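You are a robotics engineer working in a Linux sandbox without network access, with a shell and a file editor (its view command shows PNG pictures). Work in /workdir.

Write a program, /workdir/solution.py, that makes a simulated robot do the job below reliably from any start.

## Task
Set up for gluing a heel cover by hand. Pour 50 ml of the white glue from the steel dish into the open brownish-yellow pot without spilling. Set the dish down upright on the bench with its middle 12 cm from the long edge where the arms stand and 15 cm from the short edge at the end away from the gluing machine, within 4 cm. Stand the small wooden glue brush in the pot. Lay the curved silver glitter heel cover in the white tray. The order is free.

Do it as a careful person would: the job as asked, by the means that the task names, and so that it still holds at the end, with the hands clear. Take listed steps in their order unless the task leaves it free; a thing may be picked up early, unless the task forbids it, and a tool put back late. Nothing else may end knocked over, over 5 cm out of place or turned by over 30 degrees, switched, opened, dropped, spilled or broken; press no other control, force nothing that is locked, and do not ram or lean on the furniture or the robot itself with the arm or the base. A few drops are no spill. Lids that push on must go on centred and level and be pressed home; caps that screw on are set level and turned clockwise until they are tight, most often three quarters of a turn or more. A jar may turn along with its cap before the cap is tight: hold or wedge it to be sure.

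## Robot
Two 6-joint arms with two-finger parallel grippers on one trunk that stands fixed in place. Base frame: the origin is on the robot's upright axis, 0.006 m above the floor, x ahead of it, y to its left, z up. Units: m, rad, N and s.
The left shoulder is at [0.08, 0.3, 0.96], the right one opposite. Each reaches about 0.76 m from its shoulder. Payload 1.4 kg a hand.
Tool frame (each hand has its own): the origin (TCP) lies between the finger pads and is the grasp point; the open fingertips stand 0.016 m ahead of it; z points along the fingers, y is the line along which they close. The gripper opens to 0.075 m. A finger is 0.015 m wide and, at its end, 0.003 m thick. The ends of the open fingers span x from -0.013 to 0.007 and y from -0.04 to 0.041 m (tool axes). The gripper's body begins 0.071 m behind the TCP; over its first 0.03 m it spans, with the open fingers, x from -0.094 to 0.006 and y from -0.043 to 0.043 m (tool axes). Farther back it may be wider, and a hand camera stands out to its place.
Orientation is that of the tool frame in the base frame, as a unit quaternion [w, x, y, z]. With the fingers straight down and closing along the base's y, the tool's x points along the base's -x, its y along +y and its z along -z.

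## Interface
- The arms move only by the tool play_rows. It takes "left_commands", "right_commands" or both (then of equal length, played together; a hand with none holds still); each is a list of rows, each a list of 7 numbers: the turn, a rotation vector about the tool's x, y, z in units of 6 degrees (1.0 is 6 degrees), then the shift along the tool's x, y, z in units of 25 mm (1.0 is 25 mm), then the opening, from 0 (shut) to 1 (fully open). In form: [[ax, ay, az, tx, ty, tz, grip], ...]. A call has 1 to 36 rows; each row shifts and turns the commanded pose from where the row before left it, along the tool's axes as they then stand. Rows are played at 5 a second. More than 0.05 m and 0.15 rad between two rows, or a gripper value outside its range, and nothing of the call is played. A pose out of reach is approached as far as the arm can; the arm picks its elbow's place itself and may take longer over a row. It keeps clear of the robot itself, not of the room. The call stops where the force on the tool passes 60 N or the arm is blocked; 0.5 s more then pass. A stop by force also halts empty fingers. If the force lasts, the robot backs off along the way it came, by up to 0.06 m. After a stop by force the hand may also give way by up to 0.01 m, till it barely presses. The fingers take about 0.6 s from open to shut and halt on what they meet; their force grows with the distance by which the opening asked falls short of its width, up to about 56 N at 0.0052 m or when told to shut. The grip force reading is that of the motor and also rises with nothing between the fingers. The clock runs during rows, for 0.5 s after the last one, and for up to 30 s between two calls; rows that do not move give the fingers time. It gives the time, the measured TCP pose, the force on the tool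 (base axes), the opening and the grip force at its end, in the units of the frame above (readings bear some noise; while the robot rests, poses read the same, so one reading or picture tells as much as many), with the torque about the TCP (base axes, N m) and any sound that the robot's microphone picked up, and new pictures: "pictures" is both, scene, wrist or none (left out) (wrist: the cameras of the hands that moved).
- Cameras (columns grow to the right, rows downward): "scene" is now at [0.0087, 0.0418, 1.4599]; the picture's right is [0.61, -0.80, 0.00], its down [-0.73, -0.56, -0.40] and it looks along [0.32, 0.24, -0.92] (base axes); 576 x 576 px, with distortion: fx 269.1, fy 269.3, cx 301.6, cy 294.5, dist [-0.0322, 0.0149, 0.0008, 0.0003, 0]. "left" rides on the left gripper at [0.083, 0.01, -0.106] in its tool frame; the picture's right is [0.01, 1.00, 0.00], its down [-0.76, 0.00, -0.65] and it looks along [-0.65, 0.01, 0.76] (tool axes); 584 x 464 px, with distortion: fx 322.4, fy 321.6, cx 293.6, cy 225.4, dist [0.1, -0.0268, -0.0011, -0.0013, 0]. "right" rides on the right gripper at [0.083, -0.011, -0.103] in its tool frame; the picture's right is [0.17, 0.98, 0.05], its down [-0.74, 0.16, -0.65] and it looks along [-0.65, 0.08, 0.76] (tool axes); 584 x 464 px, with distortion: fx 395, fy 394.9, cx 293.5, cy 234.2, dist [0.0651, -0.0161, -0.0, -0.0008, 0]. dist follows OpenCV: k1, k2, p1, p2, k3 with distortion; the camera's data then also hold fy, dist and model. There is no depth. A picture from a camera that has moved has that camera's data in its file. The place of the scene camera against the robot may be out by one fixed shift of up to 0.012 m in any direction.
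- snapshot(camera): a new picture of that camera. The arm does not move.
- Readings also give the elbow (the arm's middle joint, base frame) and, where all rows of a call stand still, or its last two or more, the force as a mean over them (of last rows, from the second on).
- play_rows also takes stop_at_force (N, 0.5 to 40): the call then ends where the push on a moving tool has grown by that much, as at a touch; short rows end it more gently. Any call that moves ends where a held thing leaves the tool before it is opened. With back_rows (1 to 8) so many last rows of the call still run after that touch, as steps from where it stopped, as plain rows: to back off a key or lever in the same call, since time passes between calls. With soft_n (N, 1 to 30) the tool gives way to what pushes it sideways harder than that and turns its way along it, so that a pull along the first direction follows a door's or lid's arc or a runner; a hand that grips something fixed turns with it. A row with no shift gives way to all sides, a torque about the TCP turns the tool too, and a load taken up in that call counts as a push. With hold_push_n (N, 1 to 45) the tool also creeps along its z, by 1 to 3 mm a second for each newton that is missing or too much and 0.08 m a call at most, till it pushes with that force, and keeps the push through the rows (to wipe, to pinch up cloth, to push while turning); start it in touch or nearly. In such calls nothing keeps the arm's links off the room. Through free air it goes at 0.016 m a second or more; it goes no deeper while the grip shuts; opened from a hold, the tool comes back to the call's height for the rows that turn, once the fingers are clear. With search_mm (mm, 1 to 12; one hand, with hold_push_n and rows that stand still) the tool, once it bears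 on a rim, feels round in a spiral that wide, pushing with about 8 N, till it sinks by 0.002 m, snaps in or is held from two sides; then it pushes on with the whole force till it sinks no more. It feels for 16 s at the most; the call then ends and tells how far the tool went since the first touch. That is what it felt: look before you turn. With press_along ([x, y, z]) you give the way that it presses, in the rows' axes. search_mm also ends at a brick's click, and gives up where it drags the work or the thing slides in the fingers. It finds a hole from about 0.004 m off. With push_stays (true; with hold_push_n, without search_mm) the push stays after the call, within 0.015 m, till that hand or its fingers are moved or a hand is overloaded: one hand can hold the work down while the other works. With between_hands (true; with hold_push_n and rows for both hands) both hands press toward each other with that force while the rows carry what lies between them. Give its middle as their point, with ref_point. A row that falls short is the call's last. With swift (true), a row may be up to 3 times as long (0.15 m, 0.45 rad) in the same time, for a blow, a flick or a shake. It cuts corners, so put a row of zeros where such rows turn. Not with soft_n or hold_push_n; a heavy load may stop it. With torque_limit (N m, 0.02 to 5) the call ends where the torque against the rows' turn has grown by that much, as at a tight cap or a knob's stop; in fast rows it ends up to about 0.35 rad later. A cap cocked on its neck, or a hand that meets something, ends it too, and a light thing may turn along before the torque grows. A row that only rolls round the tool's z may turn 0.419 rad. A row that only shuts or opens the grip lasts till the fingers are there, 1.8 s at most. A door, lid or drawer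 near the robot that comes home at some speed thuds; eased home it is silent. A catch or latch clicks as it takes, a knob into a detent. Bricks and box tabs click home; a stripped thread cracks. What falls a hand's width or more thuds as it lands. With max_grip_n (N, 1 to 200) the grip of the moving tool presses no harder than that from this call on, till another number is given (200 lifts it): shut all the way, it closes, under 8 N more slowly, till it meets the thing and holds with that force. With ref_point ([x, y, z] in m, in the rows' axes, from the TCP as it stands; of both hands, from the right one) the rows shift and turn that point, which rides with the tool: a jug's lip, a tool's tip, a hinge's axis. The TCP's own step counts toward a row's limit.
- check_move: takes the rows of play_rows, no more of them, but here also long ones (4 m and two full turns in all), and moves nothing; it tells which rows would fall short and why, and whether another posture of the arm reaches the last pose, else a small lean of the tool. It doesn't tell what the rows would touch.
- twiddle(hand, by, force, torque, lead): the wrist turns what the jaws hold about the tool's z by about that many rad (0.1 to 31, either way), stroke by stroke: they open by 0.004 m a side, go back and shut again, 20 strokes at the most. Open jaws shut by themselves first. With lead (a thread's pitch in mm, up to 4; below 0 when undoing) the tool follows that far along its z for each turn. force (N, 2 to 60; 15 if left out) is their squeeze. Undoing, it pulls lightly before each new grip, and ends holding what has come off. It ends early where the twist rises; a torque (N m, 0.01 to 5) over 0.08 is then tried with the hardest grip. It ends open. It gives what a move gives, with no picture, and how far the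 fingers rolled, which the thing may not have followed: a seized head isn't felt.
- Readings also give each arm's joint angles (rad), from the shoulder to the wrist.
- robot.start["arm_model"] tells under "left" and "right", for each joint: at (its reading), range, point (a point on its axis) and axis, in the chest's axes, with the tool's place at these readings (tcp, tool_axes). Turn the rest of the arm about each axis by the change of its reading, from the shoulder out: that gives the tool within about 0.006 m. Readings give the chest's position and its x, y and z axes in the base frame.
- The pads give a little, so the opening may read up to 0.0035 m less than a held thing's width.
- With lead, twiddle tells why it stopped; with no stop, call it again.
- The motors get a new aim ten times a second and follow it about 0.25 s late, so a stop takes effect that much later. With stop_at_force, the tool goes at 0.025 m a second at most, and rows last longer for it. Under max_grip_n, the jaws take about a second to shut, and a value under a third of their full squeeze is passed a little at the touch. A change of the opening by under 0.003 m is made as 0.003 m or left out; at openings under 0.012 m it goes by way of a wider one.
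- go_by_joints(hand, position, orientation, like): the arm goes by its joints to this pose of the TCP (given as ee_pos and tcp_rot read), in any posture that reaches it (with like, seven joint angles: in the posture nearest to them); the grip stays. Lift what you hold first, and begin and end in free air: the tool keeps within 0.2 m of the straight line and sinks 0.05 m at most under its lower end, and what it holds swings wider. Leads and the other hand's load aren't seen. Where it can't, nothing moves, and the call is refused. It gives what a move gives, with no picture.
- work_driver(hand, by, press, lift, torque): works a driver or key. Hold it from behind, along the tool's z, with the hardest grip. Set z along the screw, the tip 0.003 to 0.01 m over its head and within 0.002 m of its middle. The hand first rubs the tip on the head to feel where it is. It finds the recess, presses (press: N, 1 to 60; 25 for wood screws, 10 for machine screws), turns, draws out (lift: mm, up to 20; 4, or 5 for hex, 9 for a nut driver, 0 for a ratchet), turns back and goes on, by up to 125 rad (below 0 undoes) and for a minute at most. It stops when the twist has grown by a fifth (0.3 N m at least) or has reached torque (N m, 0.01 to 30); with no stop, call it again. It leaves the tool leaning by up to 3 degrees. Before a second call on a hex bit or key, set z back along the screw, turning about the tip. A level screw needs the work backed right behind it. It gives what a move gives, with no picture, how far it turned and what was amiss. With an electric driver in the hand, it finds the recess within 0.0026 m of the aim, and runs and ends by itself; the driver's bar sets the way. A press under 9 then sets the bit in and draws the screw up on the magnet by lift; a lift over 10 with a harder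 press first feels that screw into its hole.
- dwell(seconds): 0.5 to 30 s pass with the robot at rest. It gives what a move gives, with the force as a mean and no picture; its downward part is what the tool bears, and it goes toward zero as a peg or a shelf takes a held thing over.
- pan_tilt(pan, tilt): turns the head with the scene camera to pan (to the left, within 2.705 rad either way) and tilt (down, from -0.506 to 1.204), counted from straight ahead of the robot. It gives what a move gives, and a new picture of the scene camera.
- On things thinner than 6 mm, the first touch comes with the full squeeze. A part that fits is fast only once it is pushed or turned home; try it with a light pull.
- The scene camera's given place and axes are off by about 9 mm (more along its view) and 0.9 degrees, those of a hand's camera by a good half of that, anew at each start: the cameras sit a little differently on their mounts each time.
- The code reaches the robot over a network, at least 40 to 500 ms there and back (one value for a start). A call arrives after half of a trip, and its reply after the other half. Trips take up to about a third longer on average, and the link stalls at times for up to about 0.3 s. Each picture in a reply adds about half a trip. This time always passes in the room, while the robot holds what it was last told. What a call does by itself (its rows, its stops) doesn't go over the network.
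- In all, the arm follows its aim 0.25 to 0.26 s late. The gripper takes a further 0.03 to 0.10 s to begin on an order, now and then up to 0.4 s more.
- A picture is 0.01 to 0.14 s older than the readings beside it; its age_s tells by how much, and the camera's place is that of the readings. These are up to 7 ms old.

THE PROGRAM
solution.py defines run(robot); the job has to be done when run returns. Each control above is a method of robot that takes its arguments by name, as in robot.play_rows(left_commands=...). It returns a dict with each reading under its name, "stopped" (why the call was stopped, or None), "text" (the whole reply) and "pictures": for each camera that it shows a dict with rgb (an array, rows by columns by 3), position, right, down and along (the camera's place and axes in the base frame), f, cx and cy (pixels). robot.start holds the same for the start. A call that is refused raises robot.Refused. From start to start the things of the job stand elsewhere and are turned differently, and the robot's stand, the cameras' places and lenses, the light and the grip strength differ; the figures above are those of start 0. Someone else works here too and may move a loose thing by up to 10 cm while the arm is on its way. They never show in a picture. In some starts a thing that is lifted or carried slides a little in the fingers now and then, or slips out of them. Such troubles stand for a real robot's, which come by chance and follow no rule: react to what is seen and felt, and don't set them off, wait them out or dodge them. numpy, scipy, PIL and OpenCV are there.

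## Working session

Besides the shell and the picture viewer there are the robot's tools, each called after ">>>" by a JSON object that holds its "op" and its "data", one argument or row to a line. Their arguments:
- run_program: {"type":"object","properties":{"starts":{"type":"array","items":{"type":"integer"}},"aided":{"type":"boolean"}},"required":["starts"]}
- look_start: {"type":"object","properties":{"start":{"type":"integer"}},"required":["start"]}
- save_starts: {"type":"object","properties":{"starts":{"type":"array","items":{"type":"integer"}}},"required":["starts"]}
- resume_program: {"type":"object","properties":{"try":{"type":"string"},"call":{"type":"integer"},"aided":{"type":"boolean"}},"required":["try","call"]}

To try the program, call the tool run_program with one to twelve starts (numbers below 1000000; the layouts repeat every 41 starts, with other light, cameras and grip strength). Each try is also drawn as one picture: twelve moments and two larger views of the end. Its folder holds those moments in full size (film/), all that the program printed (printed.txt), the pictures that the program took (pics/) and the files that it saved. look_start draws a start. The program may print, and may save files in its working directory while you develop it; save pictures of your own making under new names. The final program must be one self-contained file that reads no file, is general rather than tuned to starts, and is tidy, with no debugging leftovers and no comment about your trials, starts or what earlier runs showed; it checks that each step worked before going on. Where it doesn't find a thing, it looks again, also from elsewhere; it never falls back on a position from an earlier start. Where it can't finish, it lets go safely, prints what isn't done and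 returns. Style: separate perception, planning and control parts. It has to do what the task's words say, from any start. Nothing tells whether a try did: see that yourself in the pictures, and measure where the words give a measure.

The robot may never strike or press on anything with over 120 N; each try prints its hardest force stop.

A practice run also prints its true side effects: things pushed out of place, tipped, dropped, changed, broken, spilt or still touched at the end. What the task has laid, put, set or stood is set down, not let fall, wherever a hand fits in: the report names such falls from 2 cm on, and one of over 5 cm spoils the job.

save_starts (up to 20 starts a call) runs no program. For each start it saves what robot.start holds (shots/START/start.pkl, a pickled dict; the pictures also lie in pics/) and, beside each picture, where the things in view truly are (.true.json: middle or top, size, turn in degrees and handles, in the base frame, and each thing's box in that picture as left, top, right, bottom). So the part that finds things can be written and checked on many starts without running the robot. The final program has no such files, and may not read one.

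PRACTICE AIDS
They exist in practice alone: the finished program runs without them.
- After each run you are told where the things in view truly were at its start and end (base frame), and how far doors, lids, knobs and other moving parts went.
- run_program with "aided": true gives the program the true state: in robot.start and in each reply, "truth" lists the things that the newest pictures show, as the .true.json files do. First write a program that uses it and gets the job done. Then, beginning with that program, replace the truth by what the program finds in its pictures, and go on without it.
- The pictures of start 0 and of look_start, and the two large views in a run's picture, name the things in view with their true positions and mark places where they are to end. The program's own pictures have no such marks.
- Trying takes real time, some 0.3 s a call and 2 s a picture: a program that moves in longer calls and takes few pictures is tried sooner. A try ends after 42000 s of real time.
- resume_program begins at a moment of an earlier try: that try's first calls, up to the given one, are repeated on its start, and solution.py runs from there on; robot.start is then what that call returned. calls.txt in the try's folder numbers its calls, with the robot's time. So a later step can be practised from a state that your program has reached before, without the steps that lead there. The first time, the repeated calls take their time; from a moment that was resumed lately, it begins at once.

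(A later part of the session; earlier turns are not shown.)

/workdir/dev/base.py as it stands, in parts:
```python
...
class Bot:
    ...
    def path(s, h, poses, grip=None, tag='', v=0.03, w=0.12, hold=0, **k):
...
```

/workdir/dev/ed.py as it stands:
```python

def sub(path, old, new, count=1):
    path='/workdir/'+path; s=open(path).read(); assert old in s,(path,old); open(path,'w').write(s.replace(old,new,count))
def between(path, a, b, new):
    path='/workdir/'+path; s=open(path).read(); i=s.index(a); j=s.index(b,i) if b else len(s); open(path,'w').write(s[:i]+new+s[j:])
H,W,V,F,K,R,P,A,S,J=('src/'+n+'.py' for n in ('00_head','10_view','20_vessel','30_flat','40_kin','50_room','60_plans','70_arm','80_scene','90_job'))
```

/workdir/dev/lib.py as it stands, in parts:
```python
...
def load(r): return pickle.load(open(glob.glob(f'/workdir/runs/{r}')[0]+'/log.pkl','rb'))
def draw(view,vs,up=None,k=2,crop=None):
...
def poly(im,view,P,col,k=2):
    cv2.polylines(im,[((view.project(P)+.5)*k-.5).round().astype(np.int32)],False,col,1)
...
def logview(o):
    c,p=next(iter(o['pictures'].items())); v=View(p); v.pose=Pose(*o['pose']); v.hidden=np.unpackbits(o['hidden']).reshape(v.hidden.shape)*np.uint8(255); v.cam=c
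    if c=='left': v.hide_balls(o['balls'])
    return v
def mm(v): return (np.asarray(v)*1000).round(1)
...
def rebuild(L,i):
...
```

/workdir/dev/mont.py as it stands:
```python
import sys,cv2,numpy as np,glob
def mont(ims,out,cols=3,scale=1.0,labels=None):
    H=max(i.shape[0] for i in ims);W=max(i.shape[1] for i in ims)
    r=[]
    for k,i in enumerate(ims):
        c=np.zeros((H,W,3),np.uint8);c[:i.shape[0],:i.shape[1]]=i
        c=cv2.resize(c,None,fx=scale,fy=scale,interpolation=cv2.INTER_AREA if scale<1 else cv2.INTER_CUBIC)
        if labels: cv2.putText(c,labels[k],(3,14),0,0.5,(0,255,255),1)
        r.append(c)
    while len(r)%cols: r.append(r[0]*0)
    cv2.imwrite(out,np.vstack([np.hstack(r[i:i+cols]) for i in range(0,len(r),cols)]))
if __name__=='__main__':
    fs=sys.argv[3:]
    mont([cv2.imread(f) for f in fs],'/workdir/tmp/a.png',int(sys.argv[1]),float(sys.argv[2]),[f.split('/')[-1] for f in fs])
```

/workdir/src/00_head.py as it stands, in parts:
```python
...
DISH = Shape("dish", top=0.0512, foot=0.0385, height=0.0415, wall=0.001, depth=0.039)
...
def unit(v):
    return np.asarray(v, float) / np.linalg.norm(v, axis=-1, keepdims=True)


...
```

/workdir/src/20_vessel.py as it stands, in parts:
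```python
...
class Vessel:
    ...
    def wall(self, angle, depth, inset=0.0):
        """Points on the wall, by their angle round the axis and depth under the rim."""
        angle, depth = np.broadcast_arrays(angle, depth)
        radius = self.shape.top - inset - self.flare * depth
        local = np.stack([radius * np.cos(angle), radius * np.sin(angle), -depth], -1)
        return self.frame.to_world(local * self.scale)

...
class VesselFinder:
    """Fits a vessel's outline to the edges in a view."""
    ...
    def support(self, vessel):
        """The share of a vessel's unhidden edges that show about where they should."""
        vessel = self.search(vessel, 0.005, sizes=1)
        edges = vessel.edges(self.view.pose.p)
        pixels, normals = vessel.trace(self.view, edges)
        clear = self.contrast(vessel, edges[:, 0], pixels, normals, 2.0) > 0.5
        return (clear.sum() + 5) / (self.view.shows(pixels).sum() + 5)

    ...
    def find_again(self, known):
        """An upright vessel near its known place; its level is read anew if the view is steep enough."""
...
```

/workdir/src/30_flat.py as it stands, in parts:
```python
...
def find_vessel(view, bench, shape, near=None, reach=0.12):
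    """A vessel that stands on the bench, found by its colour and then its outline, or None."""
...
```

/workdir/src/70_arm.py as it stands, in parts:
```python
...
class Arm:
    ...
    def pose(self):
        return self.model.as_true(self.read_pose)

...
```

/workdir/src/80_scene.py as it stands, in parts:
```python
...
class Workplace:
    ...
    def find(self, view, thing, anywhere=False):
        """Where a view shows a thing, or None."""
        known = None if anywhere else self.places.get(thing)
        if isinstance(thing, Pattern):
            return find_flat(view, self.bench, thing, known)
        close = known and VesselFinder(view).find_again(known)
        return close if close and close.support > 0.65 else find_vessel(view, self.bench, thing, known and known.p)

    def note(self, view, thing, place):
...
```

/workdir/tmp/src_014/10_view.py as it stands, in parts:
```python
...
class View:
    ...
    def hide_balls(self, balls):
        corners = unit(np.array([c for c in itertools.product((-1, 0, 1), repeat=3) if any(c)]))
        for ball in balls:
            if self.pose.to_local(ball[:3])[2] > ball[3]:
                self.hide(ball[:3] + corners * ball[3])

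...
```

View /workdir/tmp/a.png

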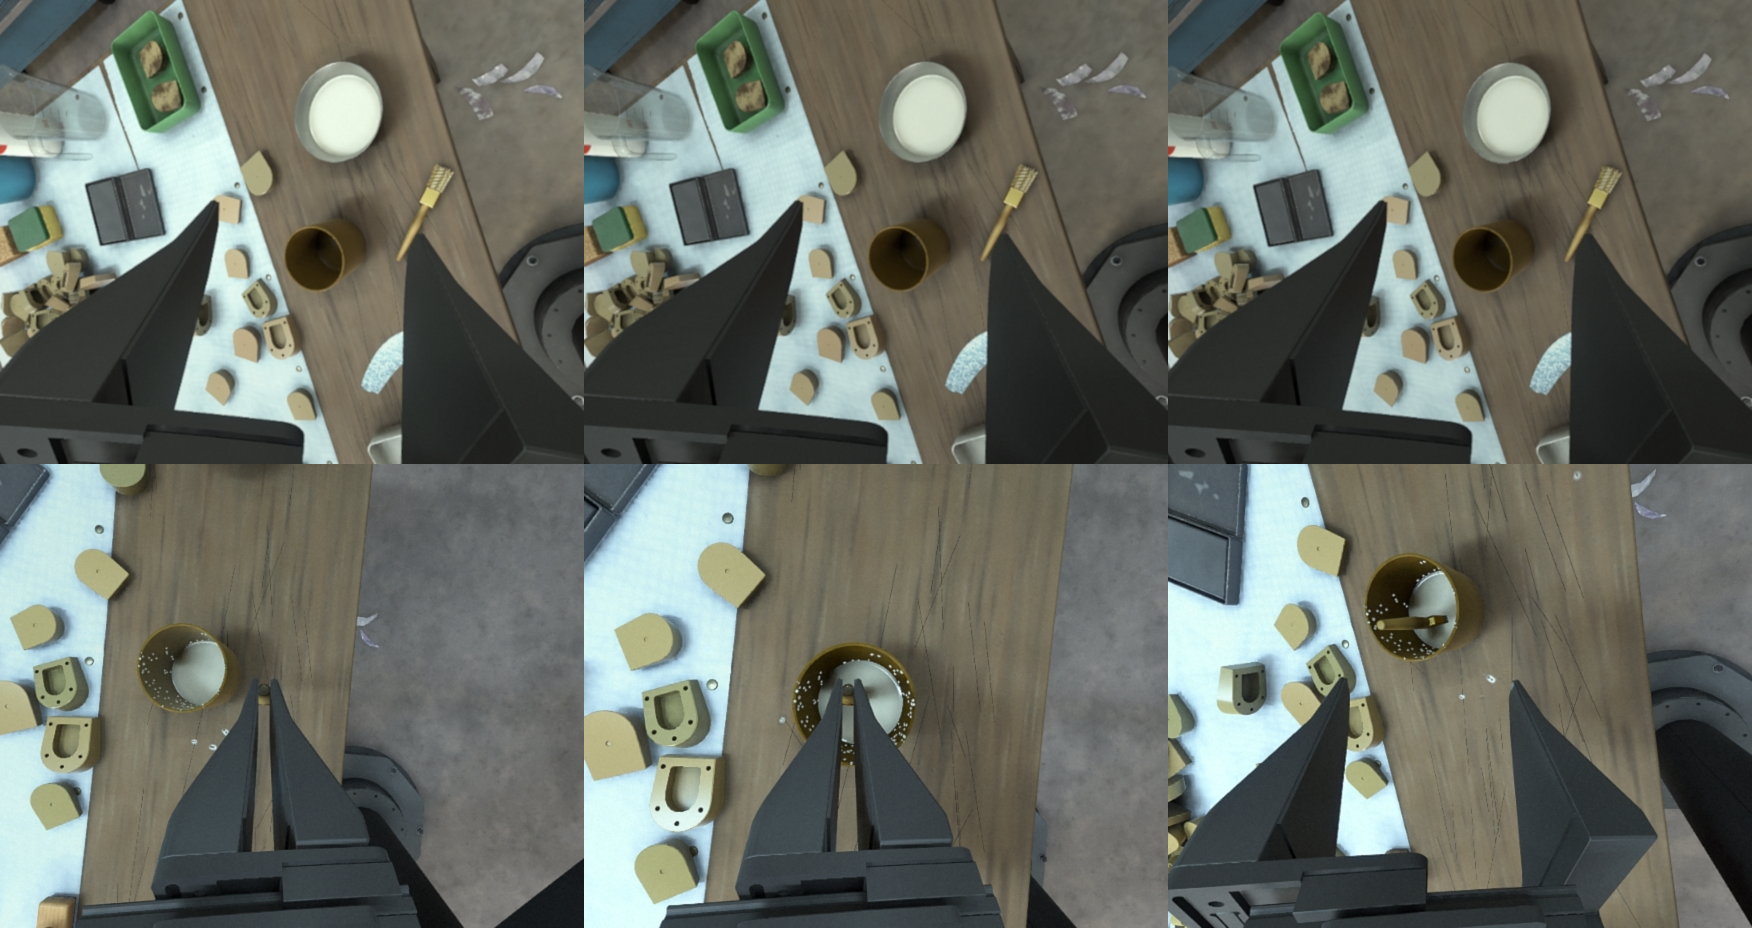

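```bash
cd /workdir/dev && cat > /tmp/q.py <<'E'
import sys; sys.path.insert(0,'/workdir/dev')
from lib import *
L=load('022_start1'); ims=[]
for i in (5,7,11):
    o=L[i][1]; v=logview(o); w=rebuild(L,i); d=w.places[DISH]; h=v.hidden.mean(); v.hide_balls(w.other.balls)
    f=VesselFinder(v).find_again(d); g=find_vessel(v,w.bench,DISH,d.p)
    print(i,h,v.hidden.mean(),unit(v.pose.p-d.p)[2],[x and (x.support.round(2),mm(x.p-d.p),np.degrees(x.axis[:2]).round(1),mm(x.level)) for x in (f,g)])
    im=draw(v,[f,g],k=3); poly(im,v,d.wall(np.linspace(0,6.3,40),0.),(0,0,255),k=3); ims.append(im[100:600,760:1260])
cv2.imwrite('/workdir/tmp/a.png',np.hstack(ims))
E
python /tmp/q.py
```

```text
5 75.38787567902692 75.38787567902692 0.9059928011038586 [(np.float64(0.65), array([-20.2, -47.1, -55. ]), array([  6.2, -10.9]), np.float64(6.6)), (np.float64(0.97), array([-27.3, -50. , -21.2]), array([2.1, 2.4]), np.float64(22.8))]
7 75.38787567902692 75.38787567902692 0.9062665728311319 [(np.float64(0.66), array([-19.5, -46.9, -55.4]), array([  4.8, -10.9]), np.float64(7.7)), (np.float64(0.97), array([-27. , -49.7, -21.3]), array([2.1, 2.4]), np.float64(22.7))]
11 75.38787567902692 75.38787567902692 0.9061994507563634 [(np.float64(0.68), array([-36.3, -45.4,   9.7]), array([ 8.8, -3.4]), np.float64(17.8)), (np.float64(0.97), array([-27.5, -49.8, -20.7]), array([2. , 2.5]), np.float64(22.8))]
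```

```bash
cd /workdir/dev && python - <<'E'
from ed import *
sub(S,'''        return close if close and close.support > 0.65 else find_vessel(view, self.bench, thing, known and known.p)
''','''        support = close.support if close else 0.0
        farther = support < 0.8 and find_vessel(view, self.bench, thing, known and known.p)
        if farther and farther.support > support + 0.03:
            return farther
        return close if support > 0.65 else None
''')
E
cat t_tilt.py; python t_tilt.py 022_start64 022_start78 022_start69 022_start14
```

```text
from v_prof import *
import re
fs=lib.find_shore; C=[]; M=[]
def spy(*a): C.append(fs(*a)); return C[-1]
lib.find_shore=spy
m0=Chart.match
def m1(*a,**k): M.append(m0(*a,**k)); return M[-1]
Chart.match=m1
for r in sys.argv[1:]:
    out=[]
    for _,i,v,d,f in gather([r]):
        C.clear(); t=read_tilt(v,f.but(axis=d.axis))
        out.append(f'{np.degrees(angle_between(d.axis,UP)):.1f}/{t and np.degrees(t-angle_between(d.axis,UP)).round(1)}({max(C)[0]*1000:.0f} {M[-1].size:.2f} {M[-1].score:.2f})')
    lev=None
    for l in open(f'/workdir/runs/{r}/trace.txt'):
        if 'note dish' in l: lev=float(re.search(r'lev ([\d.]+)',l)[1])
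        if 'poured stock' in l and int(l[1:4])>i: break
    d=d.but(level=lev/1e3); print(r[1:],*out[-6:],'-> lev',np.degrees(tilt_keeping(d,d.content())-angle_between(d.axis,UP)).round(1),f'ml {d.content():.1f} gauge {t and d.capacity(t,GLUE_HEAD):.1f}')
22_start64 18.6/None(5 1.05 0.66) 32.2/0.1(13 1.00 0.56) 36.7/-4.5(11 0.97 0.60) 41.8/-2.1(12 0.98 0.60) 43.8/-3.2(15 0.97 0.58) 45.9/-1.2(14 0.97 0.59) -> lev 0.1 ml 34.7 gauge 37.7
22_start78 19.9/None(4 1.06 0.66) 34.2/-1.7(13 1.01 0.56) 39.9/-8.4(8 0.98 0.56) 44.8/None(8 0.98 0.55) 47.4/-5.2(10 0.98 0.55) 49.5/-5.2(9 0.99 0.49) -> lev -1.8 ml 32.1 gauge 39.5Traceback (most recent call last):
  File "/workdir/dev/t_tilt.py", line 18, in <module>
    d=d.but(level=lev/1e3); print(r[1:],*out[-6:],'-> lev',np.degrees(tilt_keeping(d,d.content())-angle_between(d.axis,UP)).round(1),f'ml {d.content():.1f} gauge {t and d.capacity(t,GLUE_HEAD):.1f}')
                                                                                                                                                                  ^^^^^^^^^^^^^^^^^^^^^^^^^^^^^^^^^^^
TypeError: unsupported format string passed to NoneType.__format__
```

```bash
cd /workdir && ls && wc -l src/*.py dev/*.py && ls runs | tail -20 && cat dev/build.sh
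```

```text
__pycache__
dev
pics
runs
shots
solution.py
src
start0
tmp
   149 src/00_head.py
   141 src/10_view.py
   304 src/20_vessel.py
   257 src/30_flat.py
   143 src/40_kin.py
   144 src/50_room.py
   339 src/60_plans.py
   184 src/70_arm.py
   213 src/80_scene.py
   432 src/90_job.py
    26 dev/ba.py
   115 dev/base.py
    20 dev/dump.py
    60 dev/e1.py
    64 dev/e2.py
    49 dev/e3.py
    80 dev/e4.py
    62 dev/e5.py
    13 dev/e6.py
    11 dev/e7.py
     6 dev/ed.py
    35 dev/fitm.py
    53 dev/geo.py
    54 dev/geo2.py
    18 dev/held.py
    48 dev/lib.py
    14 dev/mont.py
    20 dev/obs.py
    20 dev/probe.py
    21 dev/shim.py
    10 dev/show.py
    10 dev/t_aim.py
    11 dev/t_fric.py
    22 dev/t_guard.py
    26 dev/t_guard2.py
    13 dev/t_guard3.py
     9 dev/t_guard4.py
    19 dev/t_hand.py
    22 dev/t_held.py
    13 dev/t_hold.py
    11 dev/t_kin.py
    11 dev/t_lev.py
    32 dev/t_pair.py
    24 dev/t_park.py
    46 dev/t_plan.py
    11 dev/t_pot.py
    12 dev/t_rect.py
    11 dev/t_s.py
    20 dev/t_scene.py
    16 dev/t_share.py
    18 dev/t_tilt.py
    10 dev/t_tips.py
     9 dev/t_touch.py
    16 dev/t_ves.py
    13 dev/t_x.py
    12 dev/t_y.py
    37 dev/tips.py
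    71 dev/trace.py
     9 dev/v_balls.py
    16 dev/v_gauge.py
    32 dev/v_hold.py
    10 dev/v_pour.py
    26 dev/v_prof.py
    11 dev/zoom.py
  3734 total
019_start29
019_start44
019_start7
020_start21
020_start22
020_start23
020_start28
020_start30
020_start36
020_start37
020_start5
021_start28
022_start1
022_start14
022_start26
022_start32
022_start35
022_start64
022_start69
022_start78
#!/bin/bash
cd /workdir; cat src/[0-9]*.py > solution.py
for f in "$@"; do cat dev/$f >> solution.py; done
python -m py_compile solution.py && wc -l solution.py
```

```bash
cd /workdir && cat src/00_head.py src/90_job.py
```

```text
"""Sets up a bench for gluing a heel cover.

The nearer hand lays the cover in the tray.  The right hand pours 50 ml of glue
from the dish into the pot, with the left hand's camera watching, sets the dish
down by the bench's corner and stands the brush in the pot.  The head camera
finds things roughly, the hand cameras measure them.

Parts: geometry, perception, planning, control, and the job that joins them.
"""
import copy
import itertools
import math
from collections import namedtuple
from contextlib import suppress
from math import radians

import cv2
import numpy as np
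from scipy.optimize import brentq, least_squares, minimize
from scipy.spatial.transform import Rotation

# What the task asks for (ml, m).
POUR_ML = 50.0
POUR_SHORT = 4.0        # more is poured if it falls shorter
GOAL_FROM_FRONT = 0.12
GOAL_FROM_END = 0.15

# Nominal shapes (m); their common scale is measured.
Shape = namedtuple("Shape", "name top foot height wall depth")
DISH = Shape("dish", top=0.0512, foot=0.0385, height=0.0415, wall=0.001, depth=0.039)
POT = Shape("pot", top=0.0365, foot=0.0335, height=0.0860, wall=0.002, depth=0.082)
GLUE_HEAD = 0.0028      # how high glue stands over a lip without running
TRAY_SIZE = np.array([0.170, 0.100, 0.030])
BRUSH_LENGTH = 0.115
BRUSH_RADIUS = 0.005
BENCH_HEIGHT = 0.75     # a first guess only
STRIP_WIDTH = 0.267     # bare wood between the bench's front edge and the mat

FULL_OPENING = 0.075
TRUNK = np.array([(-0.1, -0.415, 0.795), (0.16, 0.415, 0.858)])      # the plate that bears the arms


class Trouble(Exception):
    """A step could not be done as planned."""


class PastMending(Trouble):
    """Another try wouldn't help."""


class Moved(Trouble):
    """A thing is no longer where the plan has it."""


# =============================================================================
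# Geometry
# =============================================================================
UP = np.array([0.0, 0.0, 1.0])
FLAT = np.array([1.0, 1.0, 0.0])
FINGERS_DOWN = np.diag([-1.0, 1.0, -1.0])


def unit(v):
    return np.asarray(v, float) / np.linalg.norm(v, axis=-1, keepdims=True)


def turn(vector):
    """Rotation matrix of a rotation vector."""
    return cv2.Rodrigues(np.asarray(vector, float))[0]


def turn_vector(matrix):
    return Rotation.from_matrix(matrix).as_rotvec()


def turn_x(angle):
    return turn([angle, 0, 0])


def turn_y(angle):
    return turn([0, angle, 0])


def turn_z(angle):
    return turn([0, 0, angle])


def angle_between(a, b):
    return math.atan2(np.linalg.norm(np.cross(a, b)), np.dot(a, b))


def turn_onto(a, b):
    """The least rotation that takes direction a to direction b."""
    axis = np.cross(a, b)
    return turn(axis / max(np.linalg.norm(axis), 1e-12) * angle_between(a, b))


def heading(angle):
    return np.array([math.cos(angle), math.sin(angle), 0.0])


def bearing(v):
    return math.atan2(v[1], v[0])


def apart(a, b):
    """Horizontal distance."""
    return math.hypot(a[0] - b[0], a[1] - b[1])


def box_distance(points, box):
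    beyond = np.maximum(box[0] - points, points - box[1])
    return np.linalg.norm(np.maximum(beyond, 0), axis=-1) + np.minimum(beyond.max(-1), 0)


class Pose(namedtuple("Pose", "p R")):
    """A place and a set of axes."""

    def __matmul__(self, other):
        return Pose(self.p + self.R @ other.p, self.R @ other.R)

    def inverse(self):
        return Pose(-self.R.T @ self.p, self.R.T)

    def to_world(self, points):
        return np.asarray(points, float) @ self.R.T + self.p

    def to_local(self, points):
        return (np.asarray(points, float) - self.p) @ self.R

    def shifted(self, by):
        return Pose(self.p + by, self.R)

    def raised(self, by):
        return Pose(self.p + UP * by, self.R)

    def turned(self, rotation, about):
        return Pose(about + rotation @ (self.p - about), rotation @ self.R)

    def toward(self, other, share):
        return Pose(self.p + (other.p - self.p) * share,
                    self.R @ turn(turn_vector(self.R.T @ other.R) * share))

    def gap(self, other):
        """Distance and angle to another pose."""
        cosine = (np.trace(self.R.T @ other.R) - 1) / 2
        return np.linalg.norm(other.p - self.p), math.acos(min(1.0, max(-1.0, cosine)))


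def required(plan, what):
    if plan is None:
        raise Trouble(f"no way to {what}")
    return plan


class Step:
    """A part of the job.  `do` begins by looking, so that it can be tried again after any mishap."""

    words = ""
    tries = 6

    def __init__(self, work):
        self.work, self.arm = work, work.hand

    def do(self):
        raise NotImplementedError

    def put_back(self):
        raise NotImplementedError

    def attempt(self):
        """Do the step, and return what kept it from being done, if anything did."""
        for _ in range(self.tries):
            try:
                return self.do()
            except Exception as error:      # whatever went wrong, the hand has to be freed safely
                trouble = error
                self.recover()
            if self.arm.holds or isinstance(trouble, PastMending):
                break
        return trouble

    def recover(self):
        """Put down what the hand still holds, and take it clear."""
        for _ in range(2):
            with suppress(Trouble):
                if self.arm.holds:
                    self.put_back()
                self.arm.load = NO_LOAD
                self.withdraw()

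    def withdraw(self):
        arm = self.arm
        rise = self.work.bench.z + 0.12 - arm.goal.p[2]
        if rise > 0.01:
            arm.follow(lifted(arm.model, self.work.room(arm, BRUSH), arm.goal, rise) or arm.goal.raised(0.03))


class LookRound(Step):
    words = "finding the bench, the dish and the pot"
    tries = 3

    def do(self):
        with suppress(Trouble):     # what is missing is looked for again when it is needed
            self.work.survey(THINGS)
        self.work.calibrate()

    def recover(self):
        """The hands are empty and clear of the bench."""


class LayCover(Step):
    words = "laying the heel cover in the tray"
    origin = None       # where the cover was last taken up, and a pose above that

    def do(self):
        work = self.work
        arm = self.arm = self.choose_arm()
        if self.lies_in_tray() and self.origin:
            return
        work.inspect(arm, COVER)
        plan = required(self.plan(arm), "take the cover to the tray")
        self.pick_up(plan)
        self.let_down(*self.bring_over_tray(plan))
        if not self.lies_in_tray():
            raise Trouble("the cover doesn't show in the tray")

    def plan(self, arm):
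        work = self.work
        cover, tray = work.locate(COVER), work.locate(TRAY)
        return plan_cover(arm.model, work.room(arm, partner_rests=True), cover, tray)

    def choose_arm(self):
        work = self.work
        plans = {arm: self.plan(arm) for arm in (work.hand, work.other)}
        best = cheapest([plan and (plan.cost + 0.3 * (arm is not self.arm), arm) for arm, plan in plans.items()])
        arm = best[1] if best else self.arm
        if arm is work.other and not arm.model.offset.any():
            work.watch_pot()
        work.rest(work.partner(arm))
        return arm

    def lies_in_tray(self):
        view = self.work.inspect(self.arm, TRAY)
        return cover_share(view, self.work.places[TRAY], self.work.bench.scale) > 0.19

    def pick_up(self, plan):
        work, arm = self.work, self.arm
        arm.grip = FOLD_OPENING
        arm.travel(work.room(arm), plan.grasp.raised(0.045))
        above = lifted(arm.model, work.room(arm), plan.grasp, FOLD_LIFT)
        grasp = work.land_at(arm, COVER, plan.grasp)
        self.origin = grasp, above
        arm.press_evenly(FOLD_PRESS)
        arm.set_grip(0.0, step=0.01)
        arm.follow(grasp.raised(0.02), above, speed=0.08)
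        if not arm.holds:
            raise Trouble("the cover slides away under the fingers")
        arm.load = FOLD_LOAD

    def bring_over_tray(self, plan):
        """Hold the cover over the tray; return the pose for letting go and one clear above it."""
        work, arm = self.work, self.arm
        confirmed = False
        for _ in range(4):
            tray, room = work.places[TRAY], work.room(arm)
            release = required(plan_laying(arm.model, room, tray, plan.flip, plan.pitch), "reach into the tray")[1]
            above = lifted(arm.model, room, release, FOLD_LIFT, FOLD_LOAD)
            arm.travel(room, above)
            try:
                return work.home_in(arm, TRAY, release, lambda pose: pose.shifted(0.7 * (above.p - release.p))), above
            except Moved:
                if confirmed:       # the cover merely hides too much of it
                    work.places[TRAY] = tray
                    return release, above
            arm.follow(above)
            work.inspect(arm, TRAY)
            confirmed = apart(tray.p, work.places[TRAY].p) < 0.015
        raise Trouble("the tray keeps moving")

    def let_down(self, release, above):
        arm = self.arm
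        if not arm.holds:
            raise Trouble("the cover has slipped out of the fingers")
        arm.touch_down(release, 0.01)
        arm.follow(arm.goal.raised(0.006))
        arm.set_grip(laying_opening(release), step=0.022)
        arm.load = NO_LOAD
        arm.follow(above, speed=0.08)

    def put_back(self):
        self.withdraw()
        self.arm.travel(self.work.room(self.arm), self.origin[1])
        self.let_down(*self.origin)


class DishStep(Step):
    """What the steps with the dish have in common."""

    def room(self):
        return self.work.room(self.arm, DISH)

    def pick_up(self, plan_use=None):
        work, arm = self.work, self.arm
        grasp = required(plan_dish(arm.model, self.room(), work.places[DISH], plan_use), "handle the dish")[1]
        arm.grip = WALL_OPENING
        arm.travel(work.room(arm), backed_off(grasp, 0.07))
        grasp = work.home_in(arm, DISH, grasp, lambda pose: backed_off(pose, 0.055), lambda pose: backed_off(pose, 0.03))
        arm.follow(grasp, speed=0.04)
        arm.settle(0.0015)
        self.in_hand = work.places[DISH].carried(arm.pose.inverse())
        arm.set_grip(0.0, step=0.007)
        arm.follow(grasp.raised(0.025), speed=0.04)
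        arm.settle(0.005)
        self.check_hold()

    def measure_hold(self):
        """See how the dish sits in the fingers."""
        tool = self.arm.pose
        if not self.arm.holds:
            raise Trouble("the dish is not in the hand")
        dish = VesselFinder(self.arm.look()).find_held(self.in_hand.carried(tool), tool.to_world(WALL_POINT), tool.R[:, 1])
        self.in_hand = dish.carried(tool.inverse())

    def check_hold(self):
        self.measure_hold()
        if hold_depth(self.in_hand) < LEAST_HOLD:
            raise Trouble("the dish has slid in the fingers")

    def carry(self, end, check=None):
        """Lift the dish and take it level to a pose, with a check before it goes on its way."""
        path = level_carry(self.arm.model, self.room(), self.in_hand, self.arm.goal, end)
        self.arm.follow(path[0], speed=0.06, spin=0.35)
        if check:
            check()
        self.arm.follow(path[1:], end, speed=0.07, spin=0.35)

    def set_down(self, spot):
        work, arm = self.work, self.arm

        def release():
            return required(plan_set_down(arm.model, self.room(), self.in_hand, arm.goal, spot), "set the dish down")[1]

        if apart(arm.goal.p, release().p) > 0.015:
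            self.carry(release().raised(0.03))
        self.measure_hold()
        arm.touch_down(release(), 0.035)
        work.places[DISH] = self.in_hand.carried(arm.pose).but(axis=UP)
        arm.set_grip(WALL_OPENING, step=0.01)
        arm.follow(backed_off(arm.pose, 0.045), speed=0.05)
        self.withdraw()

    def put_back(self):
        here = self.in_hand.carried(self.arm.goal).p
        for spot in sorted((self.work.bench.goal, self.work.places[DISH].foot), key=lambda spot: apart(spot, here)):
            with suppress(Trouble):
                if self.arm.holds:
                    self.set_down(spot)


class PourGlue(DishStep):
    """The dish is its own measure: its tilt sets how much stays in it, its level tells how much has left."""

    words = "pouring 50 ml of glue into the pot"
    poured = 0.0        # ml in the pot
    total = None        # ml in the dish and the pot together
    tipped = False      # since the dish's level was last read

    def do(self):
        self.take_stock()
        if self.poured < POUR_ML - POUR_SHORT:
            self.pour_from(self.work.places[DISH], self.total - POUR_ML)
            self.take_stock()
        if self.poured < POUR_ML - POUR_SHORT:
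            raise Trouble(f"only about {self.poured:.0f} ml are in the pot")
        if self.poured > POUR_ML + 2 * POUR_SHORT:
            raise PastMending(f"about {self.poured:.0f} ml are in the pot")

    def take_stock(self):
        """Read the level in the standing dish."""
        self.work.rest(self.work.other)
        self.work.inspect(self.arm, DISH)
        content = self.work.places[DISH].content()
        if self.tipped:
            drop = self.total - content
            self.poured = drop + np.clip(self.poured - drop, -4, 4) / 2
        self.total, self.tipped = content + self.poured, False

    def pour_from(self, dish, keep):
        """Take up the dish, pour till so many ml are left in it, and set it down."""
        work, arm = self.work, self.arm
        work.watch_pot()
        eye, most = work.other.model.camera(work.other.pose).p, tilt_keeping(dish, keep - 5)
        self.pot, self.tilt, self.tilt_error = work.places[POT], 0.0, 0.0

        def plan(in_hand):
            return plan_pour(arm.model, self.room(), in_hand, self.pot, most, eye)

        self.pick_up(plan)
        self.pour = required(plan(self.in_hand), "pour from the dish")
        self.carry(pour_pose(self.in_hand, self.pour, self.pot, 0.0).raised(UNAIMED_RISE), self.check_hold)
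        arm.settle()
        self.check_hold()
        try:
            self.line_up(max(tilt_keeping(dish, dish.content()) - radians(10), 0.0))
            self.meter(dish, keep)
        finally:
            if arm.holds:
                self.tip(0.0, spin=0.3, wait=2.0)
        self.set_down(work.bench.goal)

    def line_up(self, tilt):
        """Bring the lip over the pot, at a tilt at which nothing runs yet."""
        self.tip(tilt, spin=0.15, rise=UNAIMED_RISE)
        self.arm.settle()
        if not self.aim(reach=0.045, trust=1.0):
            raise Trouble("the dish doesn't show beside the pot")
        self.tip(tilt, spin=0.15)
        self.arm.settle()
        self.aim()

    def meter(self, dish, keep):
        missing, self.tipped = POUR_ML - self.poured, True
        for spare in [ml for ml in (32, 18, 8) if ml < missing - 5] + [3, 0]:
            opening = self.arm.opening
            tilt = angle_between(self.arm.pose.R @ self.in_hand.axis, UP) + self.tilt_error
            self.tip(self.tilt + max(tilt_keeping(dish, keep + spare) - tilt, 0), spin=0.06, wait=1.0 if spare else 3.0)
            self.poured = POUR_ML - spare
            if opening - self.arm.opening > 0.0006:
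                self.check_hold()
            self.aim()

    def tip(self, tilt, spin, wait=0.0, rise=0.0):
        tilts, self.tilt = np.linspace(self.tilt, tilt, 10)[1:], tilt
        self.arm.follow([pour_pose(self.in_hand, self.pour, self.pot, angle).raised(rise) for angle in tilts],
                        speed=0.04, spin=spin, wait=wait)

    def aim(self, reach=0.03, trust=0.6):
        """See the dish and the pot in one picture and learn the arm's errors; return whether the dish shows."""
        pot, dish = self.work.places[POT], self.in_hand.carried(self.arm.pose)
        expected = dish.shifted(pot.p - self.pot.p).but(level=None)
        view = self.work.check_pot(expected.hull(0.006))
        seen = VesselFinder(view).find_afar(expected, reach)
        if seen is None or seen.support < 0.65:
            return False
        self.pot = self.pot.shifted(trust * (expected.p - seen.p))
        tilt = angle_between(dish.axis, UP)
        read = self.tipped and read_tilt(view, seen.but(axis=dish.axis))
        if read and read > radians(31):     # before that, too little of the floor is bare
            self.tilt_error += 0.7 * np.clip(read - tilt - self.tilt_error, -0.04, 0.12)
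        return True


class PlaceDish(DishStep):
    words = "setting the dish down by the bench's corner"

    def do(self):
        self.work.rest(self.work.other)
        if not self.stands_at_goal():
            self.pick_up()
            self.set_down(self.work.bench.goal)
            if not self.stands_at_goal():
                raise Trouble("the dish stands too far from its place")

    def stands_at_goal(self):
        self.work.inspect(self.arm, DISH)
        return apart(self.work.places[DISH].p, self.work.bench.goal) < 0.03


class StandBrush(Step):
    words = "standing the brush in the pot"

    def do(self):
        work = self.work
        work.rest(work.other)
        before = self.look_into_pot()
        self.fetch()
        self.stand()
        work.rest(work.other)
        if changed_share(before, self.look_into_pot()) < 0.02:
            del work.places[BRUSH]
            raise Trouble("the brush doesn't show in the pot")

    def look_into_pot(self):
        return VesselFinder(self.work.inspect(self.arm, POT)).opening(self.work.places[POT])

    def fetch(self):
        work, arm = self.work, self.arm
        for _ in range(3):
            work.inspect(arm, BRUSH)
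            plan = required(plan_brush(arm.model, work.room(arm, BRUSH), work.places[BRUSH], work.places[POT]),
                            "take the brush to the pot")
            self.pick_up(plan.grasp)
            if plan.stopover is None:
                return
            self.lay_down(plan.stopover)
        raise Trouble("no hold on the brush lets it be stood up")

    def pick_up(self, planned):
        work, arm = self.work, self.arm
        arm.grip = BRUSH_OPENING
        arm.travel(work.room(arm), planned.raised(0.04))
        above = lifted(arm.model, work.room(arm, BRUSH), planned, BRUSH_LIFT)
        grasp = work.land_at(arm, BRUSH, planned)
        along = work.places[BRUSH].R[:, 0]      # across it, the fingers centre the brush themselves
        self.origin = grasp.shifted(along * (along @ (arm.pose.p - grasp.p)))
        self.in_hand = self.origin.inverse() @ work.places[BRUSH]
        arm.set_grip(0.0, step=0.013)
        if not 0.003 < arm.opening < 0.014:
            arm.set_grip(BRUSH_OPENING)
            raise Trouble("the fingers missed the brush")
        del work.places[BRUSH]
        arm.load = brush_load(self.in_hand, work.bench.scale)
        arm.follow(above, speed=0.08)

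    def lay_down(self, release):
        work, arm = self.work, self.arm
        arm.travel(work.room(arm), release.raised(0.04))
        arm.touch_down(release, 0.025)
        work.places[BRUSH], arm.load = arm.pose @ self.in_hand, NO_LOAD
        arm.set_grip(BRUSH_OPENING, step=0.013)
        self.withdraw()

    def bring_over_pot(self):
        """Hold the brush upright over the pot, as seen from just beside; return the pose for letting go."""
        work, arm = self.work, self.arm
        for _ in range(4):
            pot, room = work.places[POT], work.room(arm)
            release = required(plan_standing(arm.model, room, pot, self.in_hand), "stand the brush up")[1]
            arm.travel(room, plan_glance(arm.model, room, over_rim(release, pot), arm.load))
            arm.settle(0.003)
            if not work.sight(arm, POT):
                work.inspect(arm, POT)
            if apart(pot.p, work.places[POT].p) < 0.015:
                release = release.shifted(work.places[POT].p - pot.p)
                arm.travel(work.room(arm), over_rim(release, pot))
                return release
        raise Trouble("the pot keeps moving")

    def stand(self):
        work, arm = self.work, self.arm
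        doubted = None
        for _ in range(3):
            release, pot = self.bring_over_pot(), work.places[POT]
            arm.settle(0.003)
            arm.follow(release.raised(0.03), speed=0.06)
            seen = VesselFinder(arm.look()).find(pot, 0.015)
            if seen and apart(seen.p, pot.p) < 0.015 or doubted and apart(doubted.p, pot.p) < 0.01:
                return self.let_go(release)
            doubted = pot
            arm.follow(over_rim(release, pot), speed=0.06)
        raise Trouble("the pot keeps moving")

    def let_go(self, release):
        arm = self.arm
        if not arm.holds:
            raise Trouble("the brush has slipped out of the fingers")
        arm.touch_down(release, 0.002)
        arm.set_grip(BRUSH_OPENING, step=0.009)
        arm.load = NO_LOAD
        arm.follow(release.shifted(UP * 0.025 - release.R[:, 2] * 0.04), speed=0.06)
        self.work.places[BRUSH] = release @ self.in_hand

    def put_back(self):
        arm, pot = self.arm, self.work.places[POT]
        rise = pot.centre[2] + BRUSH_LENGTH - arm.goal.p[2]
        if rise > 0 and apart(arm.goal.p, pot.p) < 0.06:
            arm.follow(arm.goal.raised(rise), speed=0.05)
        self.lay_down(self.origin)


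def run(robot):
    work = Workplace(robot)
    lost = LookRound(work).attempt()
    for step in (LayCover(work), PourGlue(work), PlaceDish(work), StandBrush(work)):
        trouble = lost or ("a hand is not free" if work.hand.holds or work.other.holds else step.attempt())
        print(f"Not done: {step.words}: {trouble}." if trouble else f"Done: {step.words}.")
    for arm in (work.other, work.hand):
        with suppress(Trouble):
            if not arm.holds:
                work.rest(arm)
```

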